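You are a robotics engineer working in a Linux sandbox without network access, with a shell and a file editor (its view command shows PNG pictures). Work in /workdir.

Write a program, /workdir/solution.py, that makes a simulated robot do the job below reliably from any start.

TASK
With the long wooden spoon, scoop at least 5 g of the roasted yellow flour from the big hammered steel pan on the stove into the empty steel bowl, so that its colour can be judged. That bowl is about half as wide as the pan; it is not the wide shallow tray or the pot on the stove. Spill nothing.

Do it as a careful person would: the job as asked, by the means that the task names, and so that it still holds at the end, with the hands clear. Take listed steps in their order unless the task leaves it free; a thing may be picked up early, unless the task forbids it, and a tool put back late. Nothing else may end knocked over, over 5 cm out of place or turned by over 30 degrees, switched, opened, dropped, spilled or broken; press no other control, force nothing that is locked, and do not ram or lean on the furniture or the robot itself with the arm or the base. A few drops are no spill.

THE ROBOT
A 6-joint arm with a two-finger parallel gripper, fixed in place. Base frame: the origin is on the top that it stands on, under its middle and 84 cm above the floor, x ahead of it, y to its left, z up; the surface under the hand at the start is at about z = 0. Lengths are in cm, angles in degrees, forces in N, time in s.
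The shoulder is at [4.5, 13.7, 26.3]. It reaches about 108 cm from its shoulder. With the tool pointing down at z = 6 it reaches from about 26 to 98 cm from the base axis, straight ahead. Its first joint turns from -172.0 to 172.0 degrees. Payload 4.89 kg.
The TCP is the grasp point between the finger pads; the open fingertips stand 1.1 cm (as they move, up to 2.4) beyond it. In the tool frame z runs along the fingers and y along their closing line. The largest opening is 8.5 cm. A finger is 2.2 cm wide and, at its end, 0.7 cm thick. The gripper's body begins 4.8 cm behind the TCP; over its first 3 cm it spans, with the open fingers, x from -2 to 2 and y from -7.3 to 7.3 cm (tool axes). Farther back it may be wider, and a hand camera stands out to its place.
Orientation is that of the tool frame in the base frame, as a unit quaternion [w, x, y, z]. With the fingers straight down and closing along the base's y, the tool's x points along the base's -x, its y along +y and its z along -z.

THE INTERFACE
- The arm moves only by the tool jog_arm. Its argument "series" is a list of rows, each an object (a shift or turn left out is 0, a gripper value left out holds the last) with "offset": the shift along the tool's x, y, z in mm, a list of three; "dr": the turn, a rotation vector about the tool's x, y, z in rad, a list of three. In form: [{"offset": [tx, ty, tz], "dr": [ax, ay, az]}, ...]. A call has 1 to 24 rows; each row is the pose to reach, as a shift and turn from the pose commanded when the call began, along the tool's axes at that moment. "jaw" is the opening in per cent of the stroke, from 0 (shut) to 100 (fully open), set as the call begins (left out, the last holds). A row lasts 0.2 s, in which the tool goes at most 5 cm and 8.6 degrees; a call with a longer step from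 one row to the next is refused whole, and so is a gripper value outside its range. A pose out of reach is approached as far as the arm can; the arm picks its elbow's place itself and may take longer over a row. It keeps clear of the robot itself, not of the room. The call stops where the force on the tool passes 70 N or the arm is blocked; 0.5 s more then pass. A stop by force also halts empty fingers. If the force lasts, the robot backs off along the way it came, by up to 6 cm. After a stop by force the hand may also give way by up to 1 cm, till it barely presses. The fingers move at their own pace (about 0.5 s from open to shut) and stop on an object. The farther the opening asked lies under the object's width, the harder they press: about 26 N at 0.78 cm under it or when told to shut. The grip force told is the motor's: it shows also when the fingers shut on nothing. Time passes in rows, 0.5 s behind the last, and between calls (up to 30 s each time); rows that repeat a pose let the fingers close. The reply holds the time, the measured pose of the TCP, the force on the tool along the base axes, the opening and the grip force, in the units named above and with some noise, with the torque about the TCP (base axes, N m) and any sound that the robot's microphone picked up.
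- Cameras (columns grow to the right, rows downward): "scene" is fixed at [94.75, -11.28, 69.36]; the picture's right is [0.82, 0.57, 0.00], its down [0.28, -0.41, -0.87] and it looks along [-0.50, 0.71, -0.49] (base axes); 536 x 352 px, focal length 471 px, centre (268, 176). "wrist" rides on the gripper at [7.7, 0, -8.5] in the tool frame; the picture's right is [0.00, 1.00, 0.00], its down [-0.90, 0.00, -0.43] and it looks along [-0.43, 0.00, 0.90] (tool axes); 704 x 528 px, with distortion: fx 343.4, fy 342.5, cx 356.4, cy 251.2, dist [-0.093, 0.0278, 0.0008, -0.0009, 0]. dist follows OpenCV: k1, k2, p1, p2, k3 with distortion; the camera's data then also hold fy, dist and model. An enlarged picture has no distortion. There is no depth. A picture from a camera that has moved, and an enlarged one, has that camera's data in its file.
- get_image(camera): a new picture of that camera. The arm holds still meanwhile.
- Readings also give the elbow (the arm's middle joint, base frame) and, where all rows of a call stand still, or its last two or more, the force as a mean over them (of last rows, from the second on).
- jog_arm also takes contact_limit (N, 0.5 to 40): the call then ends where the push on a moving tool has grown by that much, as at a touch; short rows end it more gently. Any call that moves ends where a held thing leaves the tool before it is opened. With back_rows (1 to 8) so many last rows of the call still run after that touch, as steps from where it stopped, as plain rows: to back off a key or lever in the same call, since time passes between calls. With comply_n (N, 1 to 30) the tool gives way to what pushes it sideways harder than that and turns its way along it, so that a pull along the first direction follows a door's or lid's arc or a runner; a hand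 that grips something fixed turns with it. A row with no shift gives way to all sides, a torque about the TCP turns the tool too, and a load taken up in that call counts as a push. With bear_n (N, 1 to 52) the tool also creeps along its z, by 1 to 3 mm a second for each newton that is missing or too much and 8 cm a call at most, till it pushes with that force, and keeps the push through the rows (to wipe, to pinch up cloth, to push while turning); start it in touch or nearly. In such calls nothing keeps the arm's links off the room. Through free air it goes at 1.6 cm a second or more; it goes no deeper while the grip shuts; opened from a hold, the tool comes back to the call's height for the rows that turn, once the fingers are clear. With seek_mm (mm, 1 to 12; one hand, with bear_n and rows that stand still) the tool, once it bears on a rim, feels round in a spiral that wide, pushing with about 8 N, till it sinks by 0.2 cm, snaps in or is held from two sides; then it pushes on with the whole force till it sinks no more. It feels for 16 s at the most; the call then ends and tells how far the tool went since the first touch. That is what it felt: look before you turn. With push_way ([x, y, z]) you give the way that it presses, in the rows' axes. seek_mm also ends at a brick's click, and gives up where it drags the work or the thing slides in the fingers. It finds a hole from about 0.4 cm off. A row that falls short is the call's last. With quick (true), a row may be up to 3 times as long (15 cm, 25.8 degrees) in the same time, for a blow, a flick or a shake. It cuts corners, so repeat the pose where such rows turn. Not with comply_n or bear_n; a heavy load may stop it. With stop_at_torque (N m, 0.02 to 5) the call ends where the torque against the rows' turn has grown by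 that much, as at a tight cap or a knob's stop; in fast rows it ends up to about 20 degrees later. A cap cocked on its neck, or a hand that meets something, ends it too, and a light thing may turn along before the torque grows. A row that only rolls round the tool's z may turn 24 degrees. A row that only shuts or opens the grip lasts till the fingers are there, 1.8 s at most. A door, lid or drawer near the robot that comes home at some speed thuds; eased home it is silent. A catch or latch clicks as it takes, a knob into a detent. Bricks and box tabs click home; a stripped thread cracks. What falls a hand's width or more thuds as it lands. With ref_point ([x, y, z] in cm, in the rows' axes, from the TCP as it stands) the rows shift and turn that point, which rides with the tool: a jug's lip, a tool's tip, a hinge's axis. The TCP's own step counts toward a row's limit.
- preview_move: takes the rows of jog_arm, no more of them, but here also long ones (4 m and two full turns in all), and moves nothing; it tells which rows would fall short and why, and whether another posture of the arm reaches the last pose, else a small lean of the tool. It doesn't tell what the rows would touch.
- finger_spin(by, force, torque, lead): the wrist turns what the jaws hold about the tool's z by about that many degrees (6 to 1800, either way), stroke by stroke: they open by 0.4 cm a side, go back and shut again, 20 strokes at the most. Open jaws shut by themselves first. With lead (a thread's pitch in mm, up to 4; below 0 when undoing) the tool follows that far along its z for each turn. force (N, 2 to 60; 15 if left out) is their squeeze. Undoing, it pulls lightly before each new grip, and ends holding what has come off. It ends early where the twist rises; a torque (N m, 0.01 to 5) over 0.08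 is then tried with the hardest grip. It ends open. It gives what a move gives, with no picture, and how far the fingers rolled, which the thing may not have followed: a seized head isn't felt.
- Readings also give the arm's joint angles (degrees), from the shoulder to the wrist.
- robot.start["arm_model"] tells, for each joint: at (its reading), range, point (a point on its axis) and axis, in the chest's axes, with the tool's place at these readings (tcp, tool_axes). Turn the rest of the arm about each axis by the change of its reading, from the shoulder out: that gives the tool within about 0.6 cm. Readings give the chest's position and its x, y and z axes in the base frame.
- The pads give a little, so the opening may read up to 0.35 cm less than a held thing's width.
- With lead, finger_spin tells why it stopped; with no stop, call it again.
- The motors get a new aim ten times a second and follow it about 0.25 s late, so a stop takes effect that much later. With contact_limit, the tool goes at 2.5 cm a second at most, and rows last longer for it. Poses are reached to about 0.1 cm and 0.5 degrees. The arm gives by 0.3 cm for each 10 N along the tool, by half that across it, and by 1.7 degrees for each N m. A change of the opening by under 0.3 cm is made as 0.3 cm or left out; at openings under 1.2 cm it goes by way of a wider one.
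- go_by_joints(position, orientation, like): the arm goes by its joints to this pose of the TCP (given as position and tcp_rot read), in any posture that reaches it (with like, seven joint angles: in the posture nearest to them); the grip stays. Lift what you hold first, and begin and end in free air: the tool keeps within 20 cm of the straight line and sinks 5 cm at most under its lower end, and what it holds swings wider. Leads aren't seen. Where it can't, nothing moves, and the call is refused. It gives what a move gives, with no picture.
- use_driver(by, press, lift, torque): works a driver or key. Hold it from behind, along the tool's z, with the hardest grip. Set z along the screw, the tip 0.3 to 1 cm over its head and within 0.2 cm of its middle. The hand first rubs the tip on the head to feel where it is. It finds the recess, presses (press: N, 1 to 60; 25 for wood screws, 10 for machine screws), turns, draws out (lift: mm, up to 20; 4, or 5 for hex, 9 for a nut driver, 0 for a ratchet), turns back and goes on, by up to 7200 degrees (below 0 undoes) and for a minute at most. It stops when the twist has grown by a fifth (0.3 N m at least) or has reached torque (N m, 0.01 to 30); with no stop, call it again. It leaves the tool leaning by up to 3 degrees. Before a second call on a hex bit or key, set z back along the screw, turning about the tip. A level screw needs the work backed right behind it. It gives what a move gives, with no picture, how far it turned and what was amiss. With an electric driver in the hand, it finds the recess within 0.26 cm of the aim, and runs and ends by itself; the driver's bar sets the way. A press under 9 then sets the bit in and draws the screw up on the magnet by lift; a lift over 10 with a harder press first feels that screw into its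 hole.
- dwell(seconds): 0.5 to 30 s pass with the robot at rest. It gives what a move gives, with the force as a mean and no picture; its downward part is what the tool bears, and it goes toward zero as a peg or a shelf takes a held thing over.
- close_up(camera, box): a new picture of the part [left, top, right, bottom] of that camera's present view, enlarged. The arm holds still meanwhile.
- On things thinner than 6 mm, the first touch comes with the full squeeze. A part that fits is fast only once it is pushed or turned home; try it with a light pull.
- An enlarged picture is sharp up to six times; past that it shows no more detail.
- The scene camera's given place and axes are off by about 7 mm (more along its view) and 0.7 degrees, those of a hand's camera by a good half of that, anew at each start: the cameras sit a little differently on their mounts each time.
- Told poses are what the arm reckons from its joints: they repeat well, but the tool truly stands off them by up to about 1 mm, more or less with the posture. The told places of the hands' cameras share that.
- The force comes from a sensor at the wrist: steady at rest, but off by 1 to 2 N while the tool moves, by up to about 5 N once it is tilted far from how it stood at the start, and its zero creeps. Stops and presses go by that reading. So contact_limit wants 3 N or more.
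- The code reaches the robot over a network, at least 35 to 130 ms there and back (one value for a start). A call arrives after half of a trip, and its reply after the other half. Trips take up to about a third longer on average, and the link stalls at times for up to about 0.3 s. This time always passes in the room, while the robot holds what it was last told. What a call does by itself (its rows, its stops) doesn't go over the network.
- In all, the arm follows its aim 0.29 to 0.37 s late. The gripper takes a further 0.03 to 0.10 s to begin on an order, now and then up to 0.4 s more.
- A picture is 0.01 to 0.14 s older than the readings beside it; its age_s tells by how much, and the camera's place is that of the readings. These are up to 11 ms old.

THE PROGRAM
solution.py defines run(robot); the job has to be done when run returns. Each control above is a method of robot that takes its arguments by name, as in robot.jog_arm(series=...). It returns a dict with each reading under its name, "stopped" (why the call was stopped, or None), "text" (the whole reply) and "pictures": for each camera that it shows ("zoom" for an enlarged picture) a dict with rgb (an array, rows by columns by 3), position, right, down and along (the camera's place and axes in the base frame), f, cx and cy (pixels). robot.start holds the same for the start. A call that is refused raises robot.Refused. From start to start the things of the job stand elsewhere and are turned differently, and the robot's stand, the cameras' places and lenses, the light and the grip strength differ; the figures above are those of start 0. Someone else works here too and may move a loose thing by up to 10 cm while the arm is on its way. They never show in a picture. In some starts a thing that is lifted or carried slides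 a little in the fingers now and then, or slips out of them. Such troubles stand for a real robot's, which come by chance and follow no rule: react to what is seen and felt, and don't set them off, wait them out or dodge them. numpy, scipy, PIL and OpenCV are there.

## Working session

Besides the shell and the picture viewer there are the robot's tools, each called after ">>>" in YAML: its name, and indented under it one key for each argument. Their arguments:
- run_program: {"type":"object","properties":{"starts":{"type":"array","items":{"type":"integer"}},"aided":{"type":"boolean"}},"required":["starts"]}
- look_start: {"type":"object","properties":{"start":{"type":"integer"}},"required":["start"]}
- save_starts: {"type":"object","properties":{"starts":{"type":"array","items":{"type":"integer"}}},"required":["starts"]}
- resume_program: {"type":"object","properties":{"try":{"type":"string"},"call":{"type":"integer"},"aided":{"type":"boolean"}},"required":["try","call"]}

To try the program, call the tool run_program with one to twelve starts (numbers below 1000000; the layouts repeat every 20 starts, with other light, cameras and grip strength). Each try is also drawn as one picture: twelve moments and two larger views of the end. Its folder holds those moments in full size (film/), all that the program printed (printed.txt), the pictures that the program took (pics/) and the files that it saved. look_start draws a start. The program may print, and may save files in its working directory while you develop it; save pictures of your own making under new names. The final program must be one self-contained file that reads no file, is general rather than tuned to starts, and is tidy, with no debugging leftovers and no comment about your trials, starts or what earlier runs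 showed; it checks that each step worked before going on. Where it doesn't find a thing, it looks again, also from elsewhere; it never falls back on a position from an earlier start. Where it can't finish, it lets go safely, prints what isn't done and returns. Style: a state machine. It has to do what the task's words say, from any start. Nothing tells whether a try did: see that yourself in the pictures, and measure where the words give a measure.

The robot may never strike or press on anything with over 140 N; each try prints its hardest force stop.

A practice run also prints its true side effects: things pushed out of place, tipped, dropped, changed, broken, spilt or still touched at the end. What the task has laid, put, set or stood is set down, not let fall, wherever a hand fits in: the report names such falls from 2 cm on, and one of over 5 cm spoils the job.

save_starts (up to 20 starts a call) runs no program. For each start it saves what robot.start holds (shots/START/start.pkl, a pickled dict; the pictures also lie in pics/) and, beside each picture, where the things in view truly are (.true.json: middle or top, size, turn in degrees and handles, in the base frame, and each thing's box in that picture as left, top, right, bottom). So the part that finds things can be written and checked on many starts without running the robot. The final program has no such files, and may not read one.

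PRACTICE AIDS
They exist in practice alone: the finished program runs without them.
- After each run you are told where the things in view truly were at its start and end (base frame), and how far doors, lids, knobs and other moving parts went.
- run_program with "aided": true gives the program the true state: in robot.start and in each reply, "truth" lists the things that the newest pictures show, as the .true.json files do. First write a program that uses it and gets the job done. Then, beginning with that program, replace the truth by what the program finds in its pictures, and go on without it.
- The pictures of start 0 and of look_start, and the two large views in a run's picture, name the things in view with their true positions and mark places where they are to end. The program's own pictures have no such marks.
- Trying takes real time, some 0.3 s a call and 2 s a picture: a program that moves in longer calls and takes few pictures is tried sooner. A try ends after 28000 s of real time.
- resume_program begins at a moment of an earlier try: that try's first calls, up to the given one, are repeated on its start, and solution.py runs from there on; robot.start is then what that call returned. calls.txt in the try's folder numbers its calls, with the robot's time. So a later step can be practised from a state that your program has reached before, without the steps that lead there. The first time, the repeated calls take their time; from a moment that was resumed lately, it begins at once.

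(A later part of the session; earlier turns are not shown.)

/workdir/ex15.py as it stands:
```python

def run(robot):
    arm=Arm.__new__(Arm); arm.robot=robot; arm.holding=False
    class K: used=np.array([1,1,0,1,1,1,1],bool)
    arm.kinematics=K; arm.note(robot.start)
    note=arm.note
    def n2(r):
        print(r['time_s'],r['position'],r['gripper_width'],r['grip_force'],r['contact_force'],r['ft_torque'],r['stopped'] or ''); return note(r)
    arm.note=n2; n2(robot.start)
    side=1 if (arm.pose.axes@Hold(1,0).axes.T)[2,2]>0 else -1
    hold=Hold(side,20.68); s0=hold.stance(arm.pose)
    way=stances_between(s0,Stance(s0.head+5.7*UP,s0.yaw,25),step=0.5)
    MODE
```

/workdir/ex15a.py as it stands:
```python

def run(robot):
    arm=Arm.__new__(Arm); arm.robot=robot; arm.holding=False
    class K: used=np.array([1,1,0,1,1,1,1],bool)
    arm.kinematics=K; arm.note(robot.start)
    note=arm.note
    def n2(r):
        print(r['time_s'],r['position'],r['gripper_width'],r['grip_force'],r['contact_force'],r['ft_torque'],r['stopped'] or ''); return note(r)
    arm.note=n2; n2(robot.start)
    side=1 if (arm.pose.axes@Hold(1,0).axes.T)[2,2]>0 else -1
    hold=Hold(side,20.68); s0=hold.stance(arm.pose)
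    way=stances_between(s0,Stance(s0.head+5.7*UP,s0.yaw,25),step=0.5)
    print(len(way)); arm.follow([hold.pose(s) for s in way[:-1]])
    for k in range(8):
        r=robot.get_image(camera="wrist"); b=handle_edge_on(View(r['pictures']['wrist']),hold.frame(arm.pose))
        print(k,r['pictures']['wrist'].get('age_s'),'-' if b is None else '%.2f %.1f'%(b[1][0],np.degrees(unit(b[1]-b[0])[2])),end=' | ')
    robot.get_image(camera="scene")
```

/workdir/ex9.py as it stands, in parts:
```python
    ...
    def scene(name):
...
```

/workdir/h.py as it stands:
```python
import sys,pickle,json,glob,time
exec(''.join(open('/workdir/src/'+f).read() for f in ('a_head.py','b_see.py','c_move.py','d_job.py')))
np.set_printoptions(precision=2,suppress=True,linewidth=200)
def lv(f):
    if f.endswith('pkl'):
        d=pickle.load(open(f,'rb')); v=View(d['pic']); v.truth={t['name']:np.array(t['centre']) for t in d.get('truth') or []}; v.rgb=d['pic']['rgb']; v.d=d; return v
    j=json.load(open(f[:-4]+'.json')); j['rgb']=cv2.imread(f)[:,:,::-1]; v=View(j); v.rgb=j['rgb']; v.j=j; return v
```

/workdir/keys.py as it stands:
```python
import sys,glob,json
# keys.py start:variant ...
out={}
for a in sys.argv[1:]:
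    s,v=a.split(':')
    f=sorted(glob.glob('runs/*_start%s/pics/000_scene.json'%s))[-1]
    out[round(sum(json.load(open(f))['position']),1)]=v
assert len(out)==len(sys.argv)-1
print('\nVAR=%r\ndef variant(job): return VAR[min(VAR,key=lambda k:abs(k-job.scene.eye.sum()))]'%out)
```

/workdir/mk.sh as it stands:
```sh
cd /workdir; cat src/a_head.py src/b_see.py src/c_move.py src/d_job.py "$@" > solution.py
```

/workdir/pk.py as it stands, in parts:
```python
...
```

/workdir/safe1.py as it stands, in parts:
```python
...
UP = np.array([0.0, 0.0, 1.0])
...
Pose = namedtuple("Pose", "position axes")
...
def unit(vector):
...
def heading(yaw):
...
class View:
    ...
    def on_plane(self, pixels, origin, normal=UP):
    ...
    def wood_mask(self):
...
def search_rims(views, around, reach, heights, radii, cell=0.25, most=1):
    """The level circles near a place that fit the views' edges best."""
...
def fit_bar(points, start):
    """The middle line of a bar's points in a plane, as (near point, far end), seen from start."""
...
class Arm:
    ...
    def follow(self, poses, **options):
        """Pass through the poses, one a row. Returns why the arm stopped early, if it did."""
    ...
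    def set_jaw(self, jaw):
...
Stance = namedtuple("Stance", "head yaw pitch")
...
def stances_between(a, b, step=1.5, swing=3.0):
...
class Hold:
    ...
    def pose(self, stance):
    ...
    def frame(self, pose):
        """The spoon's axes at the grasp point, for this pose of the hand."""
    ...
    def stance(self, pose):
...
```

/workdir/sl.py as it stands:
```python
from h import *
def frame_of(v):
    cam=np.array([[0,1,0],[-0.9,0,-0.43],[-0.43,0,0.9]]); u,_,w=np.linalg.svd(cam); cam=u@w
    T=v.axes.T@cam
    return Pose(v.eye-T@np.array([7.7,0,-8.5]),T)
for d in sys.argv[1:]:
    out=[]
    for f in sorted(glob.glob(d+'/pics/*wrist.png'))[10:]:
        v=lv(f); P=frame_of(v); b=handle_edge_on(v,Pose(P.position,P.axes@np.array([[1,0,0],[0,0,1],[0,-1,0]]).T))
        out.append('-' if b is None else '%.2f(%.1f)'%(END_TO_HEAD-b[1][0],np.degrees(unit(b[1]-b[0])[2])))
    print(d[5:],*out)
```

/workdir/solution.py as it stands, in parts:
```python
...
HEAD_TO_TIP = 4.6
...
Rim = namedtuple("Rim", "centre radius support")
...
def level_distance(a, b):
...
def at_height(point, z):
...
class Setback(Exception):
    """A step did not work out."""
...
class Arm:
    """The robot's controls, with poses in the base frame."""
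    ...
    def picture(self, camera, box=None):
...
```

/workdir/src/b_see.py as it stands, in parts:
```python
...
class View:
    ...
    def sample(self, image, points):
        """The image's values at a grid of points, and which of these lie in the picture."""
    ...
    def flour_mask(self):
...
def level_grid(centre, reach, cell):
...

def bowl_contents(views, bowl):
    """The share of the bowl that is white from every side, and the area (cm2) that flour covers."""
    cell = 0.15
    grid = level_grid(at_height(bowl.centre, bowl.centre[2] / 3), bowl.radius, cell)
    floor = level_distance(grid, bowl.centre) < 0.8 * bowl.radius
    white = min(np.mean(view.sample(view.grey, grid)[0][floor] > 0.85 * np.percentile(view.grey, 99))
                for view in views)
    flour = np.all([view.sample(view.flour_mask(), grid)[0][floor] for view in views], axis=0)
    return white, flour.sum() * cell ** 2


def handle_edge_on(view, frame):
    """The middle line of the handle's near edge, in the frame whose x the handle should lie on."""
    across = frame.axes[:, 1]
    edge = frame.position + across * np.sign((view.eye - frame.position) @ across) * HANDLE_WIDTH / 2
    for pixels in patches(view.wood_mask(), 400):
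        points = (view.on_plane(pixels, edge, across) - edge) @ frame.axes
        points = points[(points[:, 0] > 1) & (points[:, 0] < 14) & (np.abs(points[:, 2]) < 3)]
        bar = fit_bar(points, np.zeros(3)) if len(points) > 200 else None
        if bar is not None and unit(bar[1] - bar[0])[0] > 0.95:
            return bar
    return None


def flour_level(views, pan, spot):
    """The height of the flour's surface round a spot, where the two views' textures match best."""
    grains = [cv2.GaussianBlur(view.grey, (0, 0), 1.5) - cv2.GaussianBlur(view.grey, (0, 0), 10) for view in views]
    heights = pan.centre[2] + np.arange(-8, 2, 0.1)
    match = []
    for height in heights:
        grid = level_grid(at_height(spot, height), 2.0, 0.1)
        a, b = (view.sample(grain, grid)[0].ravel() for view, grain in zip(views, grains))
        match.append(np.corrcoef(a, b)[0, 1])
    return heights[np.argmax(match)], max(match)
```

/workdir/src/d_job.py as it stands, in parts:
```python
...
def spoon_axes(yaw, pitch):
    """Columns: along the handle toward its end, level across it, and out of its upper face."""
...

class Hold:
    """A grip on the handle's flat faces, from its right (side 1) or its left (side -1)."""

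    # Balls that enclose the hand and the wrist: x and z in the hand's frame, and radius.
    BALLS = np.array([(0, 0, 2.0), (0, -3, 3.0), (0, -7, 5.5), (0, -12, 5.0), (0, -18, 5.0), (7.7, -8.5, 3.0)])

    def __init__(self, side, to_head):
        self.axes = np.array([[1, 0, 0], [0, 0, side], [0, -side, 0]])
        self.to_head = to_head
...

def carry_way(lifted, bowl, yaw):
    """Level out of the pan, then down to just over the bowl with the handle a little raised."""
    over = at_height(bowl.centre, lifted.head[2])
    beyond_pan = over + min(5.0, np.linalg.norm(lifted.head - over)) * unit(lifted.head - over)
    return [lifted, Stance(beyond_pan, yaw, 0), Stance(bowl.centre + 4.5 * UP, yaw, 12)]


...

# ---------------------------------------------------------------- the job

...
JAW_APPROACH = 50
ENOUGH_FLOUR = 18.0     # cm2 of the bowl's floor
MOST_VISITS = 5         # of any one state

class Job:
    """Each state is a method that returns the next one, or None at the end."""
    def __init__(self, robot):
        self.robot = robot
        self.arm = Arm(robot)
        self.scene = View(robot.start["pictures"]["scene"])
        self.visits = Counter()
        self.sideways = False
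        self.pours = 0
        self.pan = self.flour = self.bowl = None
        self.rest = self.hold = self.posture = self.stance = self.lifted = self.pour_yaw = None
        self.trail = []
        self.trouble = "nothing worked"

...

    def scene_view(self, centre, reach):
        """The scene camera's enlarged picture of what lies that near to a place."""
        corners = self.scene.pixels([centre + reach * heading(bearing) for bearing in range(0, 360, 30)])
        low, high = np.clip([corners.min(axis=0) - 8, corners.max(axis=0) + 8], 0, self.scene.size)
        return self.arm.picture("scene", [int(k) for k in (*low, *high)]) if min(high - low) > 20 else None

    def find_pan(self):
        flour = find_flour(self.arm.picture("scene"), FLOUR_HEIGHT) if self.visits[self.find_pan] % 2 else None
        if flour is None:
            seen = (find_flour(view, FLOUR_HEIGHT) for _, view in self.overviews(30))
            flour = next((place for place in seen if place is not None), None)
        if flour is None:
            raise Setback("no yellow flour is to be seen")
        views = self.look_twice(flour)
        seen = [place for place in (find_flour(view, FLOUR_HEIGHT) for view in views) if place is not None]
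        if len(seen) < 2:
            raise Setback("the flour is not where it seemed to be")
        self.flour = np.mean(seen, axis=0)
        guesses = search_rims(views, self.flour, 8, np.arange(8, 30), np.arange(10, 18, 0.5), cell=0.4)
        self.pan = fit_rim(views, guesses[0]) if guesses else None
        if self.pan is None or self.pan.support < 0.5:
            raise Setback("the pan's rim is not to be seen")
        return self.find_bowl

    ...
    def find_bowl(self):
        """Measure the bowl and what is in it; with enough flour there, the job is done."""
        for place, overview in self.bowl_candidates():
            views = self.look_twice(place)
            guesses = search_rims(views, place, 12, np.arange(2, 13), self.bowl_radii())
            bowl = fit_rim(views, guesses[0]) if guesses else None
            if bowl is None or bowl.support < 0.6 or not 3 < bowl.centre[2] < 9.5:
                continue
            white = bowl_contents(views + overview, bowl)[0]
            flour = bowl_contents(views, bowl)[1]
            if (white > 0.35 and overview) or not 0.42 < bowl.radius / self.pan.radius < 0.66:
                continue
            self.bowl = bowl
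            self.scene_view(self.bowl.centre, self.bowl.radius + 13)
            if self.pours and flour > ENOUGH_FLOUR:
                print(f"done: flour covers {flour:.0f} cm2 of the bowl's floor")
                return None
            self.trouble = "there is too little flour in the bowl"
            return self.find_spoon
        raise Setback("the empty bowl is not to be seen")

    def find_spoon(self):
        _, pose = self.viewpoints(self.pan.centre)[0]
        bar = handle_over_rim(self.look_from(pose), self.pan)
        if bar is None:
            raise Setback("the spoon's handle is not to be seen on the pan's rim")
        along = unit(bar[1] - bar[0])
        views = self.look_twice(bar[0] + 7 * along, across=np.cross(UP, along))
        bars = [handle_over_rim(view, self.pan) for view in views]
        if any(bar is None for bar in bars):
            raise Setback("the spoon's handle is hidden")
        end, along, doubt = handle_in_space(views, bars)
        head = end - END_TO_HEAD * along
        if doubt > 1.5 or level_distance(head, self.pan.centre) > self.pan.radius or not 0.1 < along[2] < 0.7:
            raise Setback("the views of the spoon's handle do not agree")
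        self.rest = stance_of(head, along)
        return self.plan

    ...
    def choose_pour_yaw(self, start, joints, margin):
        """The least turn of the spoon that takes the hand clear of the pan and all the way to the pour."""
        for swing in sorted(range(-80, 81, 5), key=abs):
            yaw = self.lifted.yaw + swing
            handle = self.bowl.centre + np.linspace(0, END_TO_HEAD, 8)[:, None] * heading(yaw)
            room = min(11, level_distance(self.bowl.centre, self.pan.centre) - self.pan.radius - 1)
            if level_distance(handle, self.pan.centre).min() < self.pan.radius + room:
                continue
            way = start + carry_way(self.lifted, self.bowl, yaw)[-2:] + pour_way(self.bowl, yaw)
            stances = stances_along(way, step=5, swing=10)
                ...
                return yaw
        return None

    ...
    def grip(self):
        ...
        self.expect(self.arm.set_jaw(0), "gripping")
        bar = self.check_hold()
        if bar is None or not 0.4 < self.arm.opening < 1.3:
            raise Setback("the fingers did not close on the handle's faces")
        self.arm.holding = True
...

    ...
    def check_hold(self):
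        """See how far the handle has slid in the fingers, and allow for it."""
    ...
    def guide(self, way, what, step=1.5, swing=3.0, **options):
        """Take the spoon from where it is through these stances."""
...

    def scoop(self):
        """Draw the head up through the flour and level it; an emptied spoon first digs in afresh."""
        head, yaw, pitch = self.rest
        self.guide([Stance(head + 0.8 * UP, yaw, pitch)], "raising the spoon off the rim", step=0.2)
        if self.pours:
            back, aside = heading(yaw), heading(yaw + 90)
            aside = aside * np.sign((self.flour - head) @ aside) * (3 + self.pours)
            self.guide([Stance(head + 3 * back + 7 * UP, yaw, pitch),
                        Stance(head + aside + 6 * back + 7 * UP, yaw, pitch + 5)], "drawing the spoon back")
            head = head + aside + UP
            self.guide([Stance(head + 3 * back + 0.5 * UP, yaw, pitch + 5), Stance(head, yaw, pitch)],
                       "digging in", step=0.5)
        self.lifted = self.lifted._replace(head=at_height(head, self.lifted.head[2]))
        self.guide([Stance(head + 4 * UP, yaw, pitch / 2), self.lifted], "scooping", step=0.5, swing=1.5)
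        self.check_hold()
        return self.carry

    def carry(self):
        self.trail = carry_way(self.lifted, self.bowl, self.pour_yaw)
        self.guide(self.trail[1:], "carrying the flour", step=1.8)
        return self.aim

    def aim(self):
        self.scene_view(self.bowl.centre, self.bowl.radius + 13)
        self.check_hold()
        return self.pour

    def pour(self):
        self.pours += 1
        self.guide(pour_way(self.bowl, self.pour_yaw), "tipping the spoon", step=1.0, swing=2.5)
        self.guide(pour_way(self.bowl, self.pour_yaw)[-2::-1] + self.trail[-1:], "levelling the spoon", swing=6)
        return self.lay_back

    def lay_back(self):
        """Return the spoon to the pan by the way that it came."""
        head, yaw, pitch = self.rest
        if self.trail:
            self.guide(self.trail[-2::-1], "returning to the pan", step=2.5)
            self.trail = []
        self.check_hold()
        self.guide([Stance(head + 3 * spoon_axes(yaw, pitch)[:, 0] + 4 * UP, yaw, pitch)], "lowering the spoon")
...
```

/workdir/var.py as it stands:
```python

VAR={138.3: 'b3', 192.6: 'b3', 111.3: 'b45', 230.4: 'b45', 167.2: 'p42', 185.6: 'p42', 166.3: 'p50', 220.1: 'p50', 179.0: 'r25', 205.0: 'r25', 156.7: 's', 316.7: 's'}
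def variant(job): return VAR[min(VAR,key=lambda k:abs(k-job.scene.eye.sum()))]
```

>>> resume_program:
  try: "runs/021_start27"
  call: 27

```text
start 27: the program ran to its end; ended at 43 s after 10 calls; force stops 0; side effects: spilled 31 ml or g; wooden spoon is still touched; something was spilt; picture: runs/025_start27/film.png
truly, at the start (base frame, cm): wooden spoon middle [72.8, 48.3, 18.8], turned -26.0 degrees; hammered steel kadhai pan middle [65.0, 55.0, 16.1], turned 0.0 degrees; large steel bowl middle [35.0, 46.0, 3.0], turned 0.0 degrees
truly, at the end (base frame, cm): wooden spoon middle [72.8, 48.4, 25.0], turned -26.0 degrees; hammered steel kadhai pan middle [65.0, 55.0, 16.1], turned 0.0 degrees; large steel bowl middle [35.0, 46.0, 3.0], turned 0.0 degrees; left gas knob middle [81.7, 37.7, 4.9], turned to -0.0 degrees (shut 0.0, open 180.0); black pan support middle [64.7, 54.2, 10.3], turned 36.0 degrees; middle gas knob middle [92.6, 37.7, 4.9], turned to -0.0 degrees (shut 0.0, open 180.0); small black tempering pan middle [103.8, 45.5, 11.8], turned -52.0 degrees; steel pot middle [93.5, 67.7, 16.8], turned 0.0 degrees; middle brass burner middle [91.2, 65.7, 10.3], turned 0.0 degrees; black pan support middle [91.2, 65.7, 10.4], turned 40.0 degrees; steel ghee bowl middle [85.3, 23.9, 2.4], turned 0.0 degrees; right gas knob middle [103.8, 37.7, 4.9], turned to -0.0 degrees (shut 0.0, open 180.0); pot tongs handle middle [64.1, 31.0, 1.3], turned to -6.0 degrees (shut -6.0, open 35.0); steel ghee spoon middle [87.0, 21.1, 3.5], turned -50.0 degrees; lighter plunger middle [108.6, 25.1, 1.0], slid to -0.0 (shut 0.0, open 1.4); right brass burner middle [119.5, 54.2, 10.3], turned 0.0 degrees
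truly, parts that move: left gas knob turns from 0 (shut) to 180 (open) degrees: -0 at the start, -0 to -0 on the way, -0 at the end; middle gas knob turns from 0 (shut) to 180 (open) degrees: -0 at the start, -0 to -0 on the way, -0 at the end; right gas knob turns from 0 (shut) to 180 (open) degrees: -0 at the start, -0 to -0 on the way, -0 at the end; lighter plunger slides from 0 (shut) to 14 (open) mm: -0 at the start, -0 to -0 on the way, -0 at the end; pot tongs handle turns from -6 (shut) to 35 (open) degrees: -6 at the start, -6 to -6 on the way, -6 at the end
39.2 [80.14, 44.65, 22.97] 0.71 36.4 [-0.5, 3.8, 2.7] [-0.57, 0.12, -0.35] 
12
42.1 [79.91, 44.87, 28.98] 0.69 36.2 [-0.2, 3.5, 2.6] [-0.54, 0.14, -0.28] 
0 0.039 7.86 -0.1 | 1 0.025 7.86 0.0 | 2 0.025 7.86 0.2 | 3 0.044 7.84 0.2 | 4 0.04 7.86 0.4 | 5 0.027 7.86 0.3 | 6 0.046 7.87 0.5 | 7 0.056 7.87 0.3 |
```

```bash
cd /workdir && python3 pk.py v/mt.png 2 1.0 - runs/018_start43/film/10* runs/018_start45/film/10* runs/020_start22/film/10* runs/020_start45/film/10*
```

```text
(no output)
```

View /workdir/v/mt.png

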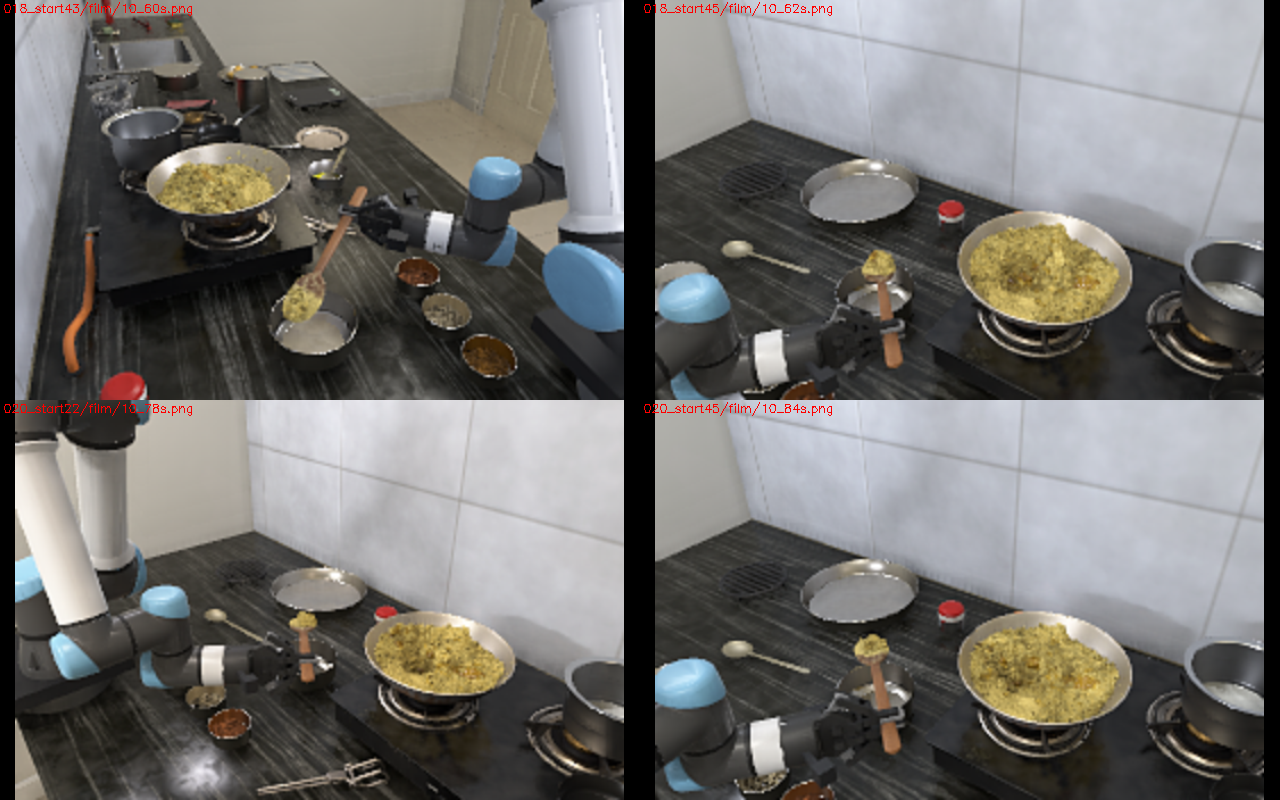

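```bash
cd /workdir && python3 - <<'E'
s=open('ex15.py').read()
s=s[:s.index('    way=stances')]+'''    arm.set_jaw(JAW); robot.get_image(camera="wrist")
    arm.follow([hold.pose(s) for s in stances_between(s0,s0._replace(head=s0.head+0.85*UP),step=0.2)])
    s0=hold.stance(arm.pose)
    arm.follow([hold.pose(s) for s in stances_between(s0,Stance(s0.head+6.7*UP,s0.yaw,25),step=0.5)])
    n2(robot.dwell(seconds=1)); robot.get_image(camera="scene")
'''
open('ex15b.py','w').write(s)
E
sed 's/JAW)/5)/' ex15b.py > ex15a.py; bash mk.sh ex15a.py
```

```text
(no output)
```

>>> resume_program:
  try: "runs/021_start27"
  call: 24

```text
start 27: the program ran to its end; ended at 46 s after 6 calls; force stops 0; side effects: spilled 25 ml or g; wooden spoon is still touched; something was spilt; picture: runs/026_start27/film.png
truly, at the start (base frame, cm): wooden spoon middle [72.8, 48.3, 18.8], turned -26.0 degrees; hammered steel kadhai pan middle [65.0, 55.0, 16.1], turned 0.0 degrees; large steel bowl middle [35.0, 46.0, 3.0], turned 0.0 degrees
truly, at the end (base frame, cm): wooden spoon middle [72.6, 48.4, 26.6], turned -26.0 degrees; hammered steel kadhai pan middle [65.0, 55.0, 16.1], turned 0.0 degrees; large steel bowl middle [35.0, 46.0, 3.0], turned 0.0 degrees; left gas knob middle [81.7, 37.7, 4.9], turned to -0.0 degrees (shut 0.0, open 180.0); black pan support middle [64.7, 54.2, 10.3], turned 36.0 degrees; middle gas knob middle [92.6, 37.7, 4.9], turned to -0.0 degrees (shut 0.0, open 180.0); small black tempering pan middle [103.8, 45.5, 11.8], turned -52.0 degrees; steel pot middle [93.5, 67.7, 16.8], turned 0.0 degrees; middle brass burner middle [91.2, 65.7, 10.3], turned 0.0 degrees; black pan support middle [91.2, 65.7, 10.4],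 turned 40.0 degrees; steel pot tongs middle [62.8, 28.6, 1.6], turned -119.0 degrees; steel ghee bowl middle [85.3, 23.9, 2.4], turned 0.0 degrees; right gas knob middle [103.8, 37.7, 4.9], turned to -0.0 degrees (shut 0.0, open 180.0); pot tongs handle middle [64.1, 31.0, 1.3], turned to -6.0 degrees (shut -6.0, open 35.0); steel ghee spoon middle [87.0, 21.1, 3.5], turned -50.0 degrees
truly, parts that move: pot tongs handle turns from -6 (shut) to 35 (open) degrees: -6 at the start, -6 to -6 on the way, -6 at the end; left gas knob turns from 0 (shut) to 180 (open) degrees: -0 at the start, -0 to -0 on the way, -0 at the end; dial turns from 0 (shut) to 355 (open) degrees: 0 at the start, 0 to 0 on the way, 0 at the end; middle gas knob turns from 0 (shut) to 180 (open) degrees: -0 at the start, -0 to -0 on the way, -0 at the end; right gas knob turns from 0 (shut) to 180 (open) degrees: -0 at the start, -0 to -0 on the way, -0 at the end; lighter plunger slides from 0 (shut) to 14 (open) mm: -0 at the start, -0 to -0 on the way, -0 at the end
35.8 [79.99, 44.74, 22.19] 1.83 0.0 [-0.4, 3.4, 4.0] [-0.52, 0.27, -0.31] 
37.7 [79.95, 44.8, 22.35] 0.69 31.7 [-2.0, 3.7, 6.3] [-0.42, 0.38, -0.28] 
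40.2 [80.06, 44.63, 22.86] 0.71 17.2 [-0.1, 3.8, 2.5] [-0.53, 0.09, -0.31] 
44.5 [79.74, 44.79, 30.49] 0.69 18.4 [-0.1, 3.6, 3.2] [-0.47, 0.23, -0.27] 
46.1 [79.75, 44.79, 30.49] 0.69 18.3 [-0.2, 3.7, 3.2] [-0.47, 0.22, -0.29]
```

```bash
cd /workdir && sed 's/JAW)/0)/' ex15b.py > ex15a.py; bash mk.sh ex15a.py
```

```text
(no output)
```

>>> resume_program:
  try: "runs/021_start27"
  call: 24

```text
start 27: the program ran to its end; ended at 45 s after 6 calls; force stops 0; side effects: spilled 43 ml or g; wooden spoon is still touched; something was spilt; picture: runs/027_start27/film.png
truly, at the start (base frame, cm): wooden spoon middle [72.8, 48.3, 18.8], turned -26.0 degrees; hammered steel kadhai pan middle [65.0, 55.0, 16.1], turned 0.0 degrees; large steel bowl middle [35.0, 46.0, 3.0], turned 0.0 degrees
truly, at the end (base frame, cm): wooden spoon middle [72.7, 48.3, 26.5], turned -26.0 degrees; hammered steel kadhai pan middle [65.0, 55.0, 16.1], turned 0.0 degrees; large steel bowl middle [35.0, 46.0, 3.0], turned 0.0 degrees; left gas knob middle [81.7, 37.7, 4.9], turned to -0.0 degrees (shut 0.0, open 180.0); black pan support middle [64.7, 54.2, 10.3], turned 36.0 degrees; middle gas knob middle [92.6, 37.7, 4.9], turned to -0.0 degrees (shut 0.0, open 180.0); small black tempering pan middle [103.8, 45.5, 11.8], turned -52.0 degrees; steel pot middle [93.5, 67.7, 16.8], turned 0.0 degrees; middle brass burner middle [91.2, 65.7, 10.3], turned 0.0 degrees; black pan support middle [91.2, 65.7, 10.4], turned 40.0 degrees; steel pot tongs middle [62.8, 28.6, 1.6], turned -119.0 degrees; steel ghee bowl middle [85.3, 23.9, 2.4], turned 0.0 degrees; right gas knob middle [103.8, 37.7, 4.9], turned to -0.0 degrees (shut 0.0, open 180.0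); pot tongs handle middle [64.1, 31.0, 1.3], turned to -6.0 degrees (shut -6.0, open 35.0); steel ghee spoon middle [87.0, 21.1, 3.5], turned -50.0 degrees
truly, parts that move: left gas knob turns from 0 (shut) to 180 (open) degrees: -0 at the start, -0 to -0 on the way, -0 at the end; middle gas knob turns from 0 (shut) to 180 (open) degrees: -0 at the start, -0 to -0 on the way, -0 at the end; right gas knob turns from 0 (shut) to 180 (open) degrees: -0 at the start, -0 to -0 on the way, -0 at the end; lighter plunger slides from 0 (shut) to 14 (open) mm: -0 at the start, -0 to -0 on the way, -0 at the end; pot tongs handle turns from -6 (shut) to 35 (open) degrees: -6 at the start, -6 to -6 on the way, -6 at the end
35.8 [79.99, 44.74, 22.19] 1.83 0.0 [-0.4, 3.4, 4.0] [-0.52, 0.27, -0.31] 
37.5 [79.95, 44.79, 22.33] 0.69 36.1 [-2.4, 4.8, 6.7] [-0.44, 0.35, -0.32] 
39.4 [80.04, 44.63, 22.9] 0.69 36.4 [-0.5, 3.7, 2.7] [-0.55, 0.1, -0.34] 
43.0 [79.73, 44.8, 30.43] 0.69 36.8 [-0.1, 3.2, 2.5] [-0.5, 0.16, -0.27] 
44.5 [79.73, 44.8, 30.43] 0.69 36.4 [-0.1, 3.6, 2.4] [-0.49, 0.15, -0.29]
```

```bash
cd /workdir && python3 pk.py v/m22.png 2 1.6 200,120,500,330 $(ls runs/026_start27/pics/*scene.png | tail -1) $(ls runs/027_start27/pics/*scene.png | tail -1)
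```

```text
(no output)
```

View /workdir/v/m22.png

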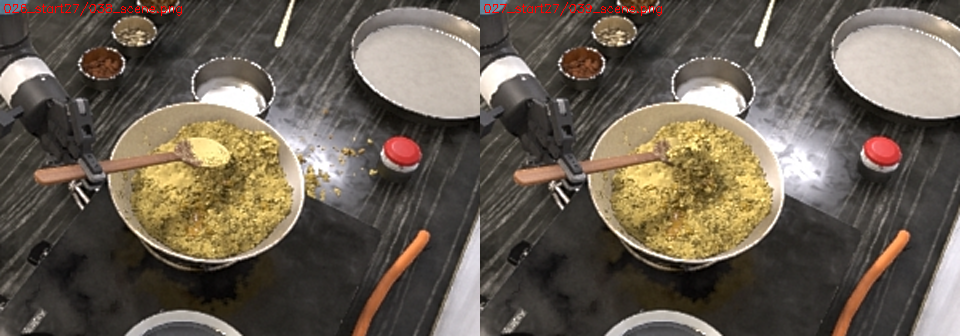

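```bash
cd /workdir && cat > sw.py <<'E'
from h import *
exec(open('sl.py').read().split('for d in')[0].split('\n',1)[1])
def head_aside(view, frame, to_head):
    origin=frame.position+0.3*frame.axes[:,2]
    pixels=np.argwhere(view.wood_mask())[:,::-1]
    points=(view.on_plane(pixels,origin,frame.axes[:,2])-origin)@frame.axes
    points=points[(points[:,0]<-2)&(points[:,0]>6-to_head)&(np.abs(points[:,1])<2+0.2*-points[:,0])]
    bar=fit_bar(points,np.zeros(3)) if len(points)>200 else None
    if bar is None: return None
    a,b=bar; d=unit(b-a)
    return a[1]+d[1]/d[0]*(-to_head-a[0]), np.degrees(np.arctan(d[1]/d[0])), a[1]-d[1]/d[0]*a[0], np.linalg.norm(b-a)
T={'019':{22:(44.5,39,-37),24:(38.9,38.3,-44),42:(46.5,37.5,-38),43:(39.8,37.7,-41),44:(41.4,39.3,-43),45:(44.2,37.7,-42),50:(44.7,37.4,-41),1:(34.4,36.7,-37)},
   '020':{22:(43.4,39.4,-36),24:(38,38.3,-41),42:(44.3,38.8,-35),43:(36.1,41.2,-43),44:(39.4,38.9,-35),45:(42.9,39.1,-42),50:(43.5,38.5,-41),1:(32.5,38.5,-39)}}
for d in sorted(glob.glob('runs/015_*')+glob.glob('runs/016_*')+glob.glob('runs/019_*')+glob.glob('runs/020_*')):
    s=int(d.split('start')[1]); run=d[5:8]
    z=sorted(glob.glob(d+'/pics/*zoom.png')); w=sorted(glob.glob(d+'/pics/*wrist.png'))
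    zi=z[1] if run<'017' else z[-1]; wi=w[12] if run<'017' else w[-1]
    P=frame_of(lv(wi)); F=Pose(P.position,P.axes@np.array([[1,0,0],[0,0,1],[0,-1,0]]).T)
    if F.axes[2,2]<0: F=Pose(P.position,P.axes@np.array([[1,0,0],[0,0,-1],[0,1,0]]).T)
    head=F.position-20.5*F.axes[:,0]; c=np.array([round(head[0]/5)*5,46,6.0])
    mark=search_rims([lv(z[0])],c,5,[6],[7.65],cell=0.2)[0]; off=mark.centre-c
    r=head_aside(lv(zi),Pose(F.position+off,F.axes),20.5)
    tr=''
    if run in T:
        x,y,yaw=T[run][s]; h=np.array([x,y,0])-11.5*heading(yaw); tr='true %.1f yaw %.1f'%((h-head)@F.axes[:,1],yaw-np.degrees(np.arctan2(F.axes[1,0],F.axes[0,0])))
    print(d[5:],None if r is None else 'aside %.1f yaw %.1f at grip %.1f len %.0f'%r,tr)
E
python3 sw.py
```

```text
015_start21 aside -0.1 yaw 0.2 at grip -0.0 len 12 
015_start22 aside -0.3 yaw 1.1 at grip 0.1 len 11 
015_start24 aside -0.2 yaw 0.8 at grip 0.1 len 7 
015_start26 aside -0.4 yaw 0.8 at grip -0.1 len 11 
016_start40 aside -0.1 yaw 0.5 at grip 0.0 len 11 
016_start41 aside -0.2 yaw 0.2 at grip -0.2 len 12 
016_start42 aside -0.6 yaw 1.2 at grip -0.2 len 8 
016_start43 aside -0.3 yaw 1.0 at grip 0.1 len 10 
016_start44 aside 0.5 yaw -1.4 at grip -0.0 len 9 
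016_start45 aside -0.0 yaw -0.5 at grip -0.2 len 11 
016_start46 aside -0.5 yaw 0.2 at grip -0.5 len 11 
016_start47 aside 0.1 yaw 0.2 at grip 0.2 len 12 
016_start48 aside -0.4 yaw 0.3 at grip -0.3 len 12 
016_start49 aside -0.1 yaw 1.3 at grip 0.4 len 12 
016_start50 aside 0.0 yaw -0.5 at grip -0.2 len 12 
016_start51 aside -0.4 yaw -1.3 at grip -0.9 len 12 
019_start1 aside -1.9 yaw 4.5 at grip -0.2 len 5 true -1.6 yaw 4.0
019_start22 aside 0.6 yaw -0.8 at grip 0.3 len 12 true 0.5 yaw -0.6
019_start24 aside 1.0 yaw -3.1 at grip -0.1 len 12 true 1.2 yaw -3.3
019_start42 aside 0.3 yaw -1.2 at grip -0.2 len 10 true 0.5 yaw -0.7
019_start43 None true 0.0 yaw -0.0
019_start44 None true 2.7 yaw -7.1
019_start45 aside -0.0 yaw -0.6 at grip -0.2 len 12 true 0.1 yaw -1.2
019_start50 aside 0.1 yaw -0.6 at grip -0.2 len 12 true -0.0 yaw -0.7
020_start1 aside -1.3 yaw 2.3 at grip -0.5 len 6 true -1.3 yaw 2.5
020_start22 aside -0.1 yaw 0.7 at grip 0.1 len 11 true -0.0 yaw 0.4
020_start24 aside -0.4 yaw 0.9 at grip -0.1 len 7 true 0.1 yaw -0.4
020_start42 aside -0.9 yaw 2.2 at grip -0.1 len 8 true -0.5 yaw 2.3
020_start43 None true 0.7 yaw -1.8
020_start44 None true -0.5 yaw 1.2
020_start45 aside 0.4 yaw -1.4 at grip -0.1 len 12 true 0.3 yaw -1.3
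020_start50 aside 0.0 yaw -0.3 at grip -0.1 len 12 true -0.1 yaw -0.2
```

```bash
cd /workdir && cp -r src src_v1 && python3 - <<'E'
import re
b=open('src/b_see.py').read()
b=b[:b.index('def bowl_contents')]+'''def white_share(views, bowl):
    """The share of the bowl that is white from every side, as sugar is and a glint is not."""
    grid = level_grid(at_height(bowl.centre, bowl.centre[2] / 3), bowl.radius, 0.15)
    floor = level_distance(grid, bowl.centre) < 0.8 * bowl.radius
    return min(np.mean(view.sample(view.grey, grid)[0][floor] > 0.85 * np.percentile(view.grey, 99))
               for view in views)


def flour_area(views, centre, inner, outer, cell=0.15):
    """The area (cm2) of a level ring that is yellow in all the views."""
    grid = level_grid(centre, outer, cell)
    ring = (level_distance(grid, centre) >= inner) & (level_distance(grid, centre) < outer)
    return np.all([view.sample(view.flour_mask(), grid)[0][ring] for view in views], axis=0).sum() * cell ** 2


'''+b[b.index('def handle_edge_on'):b.index('def flour_level')]+'''def head_aside(view, frame, to_head):
    """How far the head lies beside that frame's x, from the handle's upper face; 0 if it is hidden."""
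    face = frame.position + 0.3 * frame.axes[:, 2]
    pixels = np.argwhere(view.wood_mask())[:, ::-1]
    if len(pixels) < 200:
        return 0.0
    points = (view.on_plane(pixels, face, frame.axes[:, 2]) - face) @ frame.axes
    reach = -points[:, 0]
    points = points[(reach > 2) & (reach < to_head - 6) & (np.abs(points[:, 1]) < 2 + 0.2 * reach)]
    bar = fit_bar(points, np.zeros(3)) if len(points) > 200 else None
    if bar is None:
        return 0.0
    near, far = bar
    slope = (far[1] - near[1]) / (far[0] - near[0])
    at_grip = near[1] - slope * near[0]
    return at_grip - slope * to_head if abs(at_grip) < 1.5 and abs(slope) < 0.25 else 0.0
'''
open('src/b_see.py','w').write(b)

d=open('src/d_job.py').read()
def rep(a,b_,n=1):
    global d
    assert d.count(a)==n,(a,d.count(a)); d=d.replace(a,b_)
def between(a,z,new):
    global d
    i=d.index(a); j=d.index(z,i); d=d[:i]+new+d[j:]

rep('''class Hold:''','''def stance_by_tip(tip, yaw, pitch):
    return Stance(tip + HEAD_TO_TIP * spoon_axes(yaw, pitch)[:, 0], yaw, pitch)


class Hold:''')
between('def carry_way','# ---------------------------------------------------------------- the job','''def dig_way(rest, pan):
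    """A stroke through the flour beside the spoon's own hollow: steeply in, then forward and flatter."""
    back, across = heading(rest.yaw), heading(rest.yaw + 90)
    lane = pan.centre + 3.5 * across * np.sign((pan.centre - rest.head) @ across)
    deep = rest.head[2] - HEAD_TO_TIP * np.sin(np.radians(rest.pitch)) + 1.5
    return [stance_by_tip(at_height(lane + reach * back, height), rest.yaw, pitch)
            for reach, height, pitch in ((7.5, pan.centre[2] + 1, 50), (4, deep, 50), (-4, deep, 25))]


def carry_way(lifted, bowl, yaw):
    """Level out of the pan, then down to just over the bowl with the handle a little raised."""
    over = at_height(bowl.centre, lifted.head[2])
    beyond_pan = over + min(5.0, np.linalg.norm(lifted.head - over)) * unit(lifted.head - over)
    return [lifted, Stance(beyond_pan, yaw, 0), Stance(bowl.centre + 4.5 * UP, yaw, 12)]


def pour_way(centre, yaw):
    """The spoon steepens with its tip low inside the bowl whose rim has that centre."""
    return [stance_by_tip(at_height(centre, share * centre[2]) + back * heading(yaw), yaw, pitch)
            for pitch, back, share in ((25, -2.8, 0.75), (45, -0.5, 0.55), (62, 0.0, 0.55))]


''')
rep('pour_way(self.bowl, yaw)','pour_way(self.bowl.centre, yaw)')
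rep('''ENOUGH_FLOUR = 18.0     # cm2 of the bowl's floor
''','''ENOUGH_FLOUR = 18.0     # cm2 of the bowl's floor; 5 g in a single layer cover less
SPILT_FLOUR = 4.0       # cm2 of the worktop beside the bowl
''')
between('        self.pours = 0','        self.trouble = "nothing','''        self.scoops = 0
        self.poured = False
        self.pan = self.bowl = self.scene_error = None
        self.rest = self.lifted = self.hold = self.posture = self.pour_yaw = self.pour_centre = None
        self.trail = []
''')
between('    def scene_view','    def find_pan','''    def scene_view(self):
        """The scene camera's enlarged picture of the bowl and of what is round and over it."""
        corners = self.scene.pixels([self.bowl.centre + 21 * heading(bearing) + height * UP
                                     for bearing in range(0, 360, 30) for height in (0, 7)])
        low, high = np.clip([corners.min(axis=0), corners.max(axis=0)], 0, self.scene.size)
        return self.arm.picture("scene", [int(k) for k in (*low, *high)] if min(high - low) > 20 else None)

    def sight_bowl(self, view, around, reach):
        """The best match for the bowl's rim within reach of a place."""
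        rims = search_rims([view], around, reach, [self.bowl.centre[2]], [self.bowl.radius], cell=0.2)
        return rims[0] if rims else Rim(around, self.bowl.radius, 0.0)

    def bowl_shift(self, view):
        """How far the scene camera shows the bowl to have moved, or None if it is hidden."""
        expected = self.bowl.centre + self.scene_error
        there, best = self.sight_bowl(view, expected, 0.8), self.sight_bowl(view, expected, 12)
        if best.support > max(0.4, 1.3 * there.support):
            return best.centre - expected
        return np.zeros(3) if there.support > 0.25 else None

''')
rep('''        self.flour = np.mean(seen, axis=0)
        guesses = search_rims(views, self.flour, 8,''','''        guesses = search_rims(views, np.mean(seen, axis=0), 8,''')
between('            white = bowl_contents','    def find_spoon','''            if overview and white_share(views + overview, bowl) > 0.35:
                continue
            self.bowl = bowl
            if self.poured and self.enough_flour(views):
                return None
            sighting = self.sight_bowl(self.scene_view(), bowl.centre, 5)
            self.scene_error = sighting.centre - bowl.centre if sighting.support > 0.4 else None
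            return self.find_spoon
        raise Setback("the empty bowl is not to be seen")

    def enough_flour(self, views):
        centre, radius, _ = self.bowl
        inside = flour_area(views, at_height(centre, centre[2] / 3), 0, 0.8 * radius)
        if flour_area(views, at_height(centre, 0.3), radius + 2, 2 * radius) > SPILT_FLOUR:
            print("not done as asked: some flour lies spilt beside the bowl")
        if inside < ENOUGH_FLOUR:
            self.trouble = "there is too little flour in the bowl"
        print(f"flour covers {inside:.0f} cm2 of the bowl's floor")
        return inside >= ENOUGH_FLOUR

''')
rep('''            if bowl is None or bowl.support < 0.6 or not 3 < bowl.centre[2] < 9.5:
                continue
''','''            if bowl is None or bowl.support < 0.6:
                continue
            if not (3 < bowl.centre[2] < 9.5 and 0.42 < bowl.radius / self.pan.radius < 0.66):
                continue
''')
between('    def scoop(self)','        self.check_hold()\n        self.guide([Stance(head + 3 * spoon_axes','''    def scoop(self):
        """Draw the head up through the flour, levelling it early so that what falls stays in the pan."""
        head, yaw, pitch = self.rest
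        self.guide([Stance(head + 0.8 * UP, yaw, pitch)], "raising the spoon off the rim", step=0.2)
        if self.scoops:
            way = dig_way(self.rest, self.pan)
            self.guide([stance_by_tip(at_height(head, way[0].head[2] - 2), yaw, 40), way[0]], "drawing back")
            self.guide(way[1:], "digging in", step=0.6, swing=2.5)
            head, yaw, pitch = way[-1]
        self.scoops += 1
        self.lifted = self.lifted._replace(head=at_height(head, self.lifted.head[2]))
        self.guide([Stance(at_height(head, self.pan.centre[2] - 1), yaw, 11), self.lifted], "scooping",
                   step=0.5, swing=1.5)
        self.check_hold()
        return self.carry

    def carry(self):
        self.trail = carry_way(self.lifted, self.bowl, self.pour_yaw)
        self.guide(self.trail[1:], "carrying the flour", step=3.0)
        return self.aim

    def aim(self):
        """See that the bowl is still under the spoon, and how the spoon now lies in the fingers."""
        self.check_hold()
        self.pour_centre = self.bowl.centre
        if self.scene_error is None:
            return self.pour
        view = self.scene_view()
        shift = self.bowl_shift(view)
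        if shift is None and self.visits[self.follow_bowl]:
            shift = np.zeros(3)
        if shift is None or np.linalg.norm(shift) > 2:
            return self.follow_bowl
        position, axes = self.hold.frame(self.arm.pose)
        aside = head_aside(view, Pose(position + self.scene_error, axes), self.hold.to_head)
        self.pour_centre = self.bowl.centre + shift - aside * heading(self.pour_yaw + 90)
        return self.pour

    def follow_bowl(self):
        """Raise the spoon out of the scene camera's way, and head for where the bowl is now."""
        self.guide([self.trail[1]], "raising the spoon")
        shift = self.bowl_shift(self.scene_view())
        if shift is None:
            raise Setback("the bowl is no longer to be seen")
        self.bowl = self.bowl._replace(centre=self.bowl.centre + shift)
        self.pour_yaw = self.choose_pour_yaw(self.trail[1::-1], self.arm.joints, 4)
        if self.pour_yaw is None:
            raise Setback("the arm has no way to the bowl's new place")
        return self.carry

    def pour(self):
        self.poured = True
        way = pour_way(self.pour_centre, self.pour_yaw)
        self.guide(way, "tipping the spoon", swing=3.5)
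        self.guide(way[-2::-1] + [Stance(self.pour_centre + 4.5 * UP, self.pour_yaw, 12)], "levelling", swing=6)
        return self.lay_back

    def lay_back(self):
        """Return the spoon to its place in the pan, by the way that it came."""
        head, yaw, pitch = self.rest
        if self.trail:
            low = self.hold.stance(self.arm.pose).head[2] < self.lifted.head[2] - 2
            self.guide(self.trail[1::-1] if low else self.trail[:1], "returning to the pan", step=2.5)
            self.trail = []
''')
open('src/d_job.py','w').write(d)
E
cat > dbg.py <<'E'

def run(robot):
    np.set_printoptions(precision=2,suppress=True,linewidth=200)
    job=Job(robot); log=open('log.txt','w')
    def say(*a): print(*a,file=log); log.flush()
    def wrap(name):
        f=getattr(Job,name)
        def g(self,*a,**k):
            r=f(self,*a,**k)
            info={'find_pan':lambda:self.pan,'find_bowl':lambda:(self.bowl,self.scene_error),'find_spoon':lambda:self.rest,'plan':lambda:(self.posture,self.pour_yaw,self.hold.to_head,self.lifted),'line_up':lambda:self.rest,'check_hold':lambda:self.hold.to_head,'aim':lambda:self.pour_centre-self.bowl.centre,'bowl_shift':lambda:r,'sight_bowl':lambda:r,'follow_bowl':lambda:(self.bowl,self.pour_yaw)}.get(name,lambda:'')()
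            say(name,self.arm.last['time_s'],str(info).replace('np.float64','').replace('array',''),'w',self.arm.opening,self.arm.last['grip_force'],self.arm.last['contact_force'],self.arm.last['ft_torque'])
            return r
        g.__name__=name; setattr(Job,name,g)
    for n in 'find_pan find_bowl find_spoon plan line_up approach grip check_hold scoop carry aim sight_bowl bowl_shift follow_bowl pour lay_back clear_hand'.split(): wrap(n)
    note=Arm.note; job.arm.last=robot.start
    def note2(self,rep):
        self.last=rep
        if rep['stopped']: say('STOP',rep['time_s'],rep['stopped'])
        for l in rep['text'].split('\n'):
            if 'sound' in l or 'heard' in l: say('>>',rep['time_s'],l[:200])
        return note(self,rep)
    Arm.note=note2
    job.run()
    if job.bowl is not None: job.scene_view()
E
python3 keys.py 26:dig 47:dig 40:dig 24:dig 46:two 42:two 51:mv1 43:mv2 48:mv3 22:mv4 > var.py
cat > ex16.py <<'E'

_scoop,_aim,_en,_plan=Job.scoop,Job.aim,Job.enough_flour,Job.plan
def scoop(self):
    if variant(self)=='dig': self.scoops=1
    return _scoop(self)
def aim(self):
    if variant(self)=='dig':
        self.scene_view(); return None
    return _aim(self)
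def enough(self,views):
    ok=_en(self,views)
    return ok and (variant(self)!='two' or self.scoops>2)
def plan(self):
    V=variant(self)
    if not self.scoops: print(V)
    if V[:2]=='mv' and not self.scoops:
        self.bowl=self.bowl._replace(centre=self.bowl.centre+{'mv1':(-7,7,0),'mv2':(-2,-9,0),'mv3':(1.5,-1,0),'mv4':(3,5,0)}[V])
    return _plan(self)
Job.scoop,Job.aim,Job.enough_flour,Job.plan=scoop,aim,enough,plan
E
bash mk.sh var.py ex16.py dbg.py; python3 -m pyflakes solution.py 2>&1 | head; python3 -c "import ast;ast.parse(open('/workdir/solution.py').read())"
```

```text
python3.13: No module named pyflakes
```

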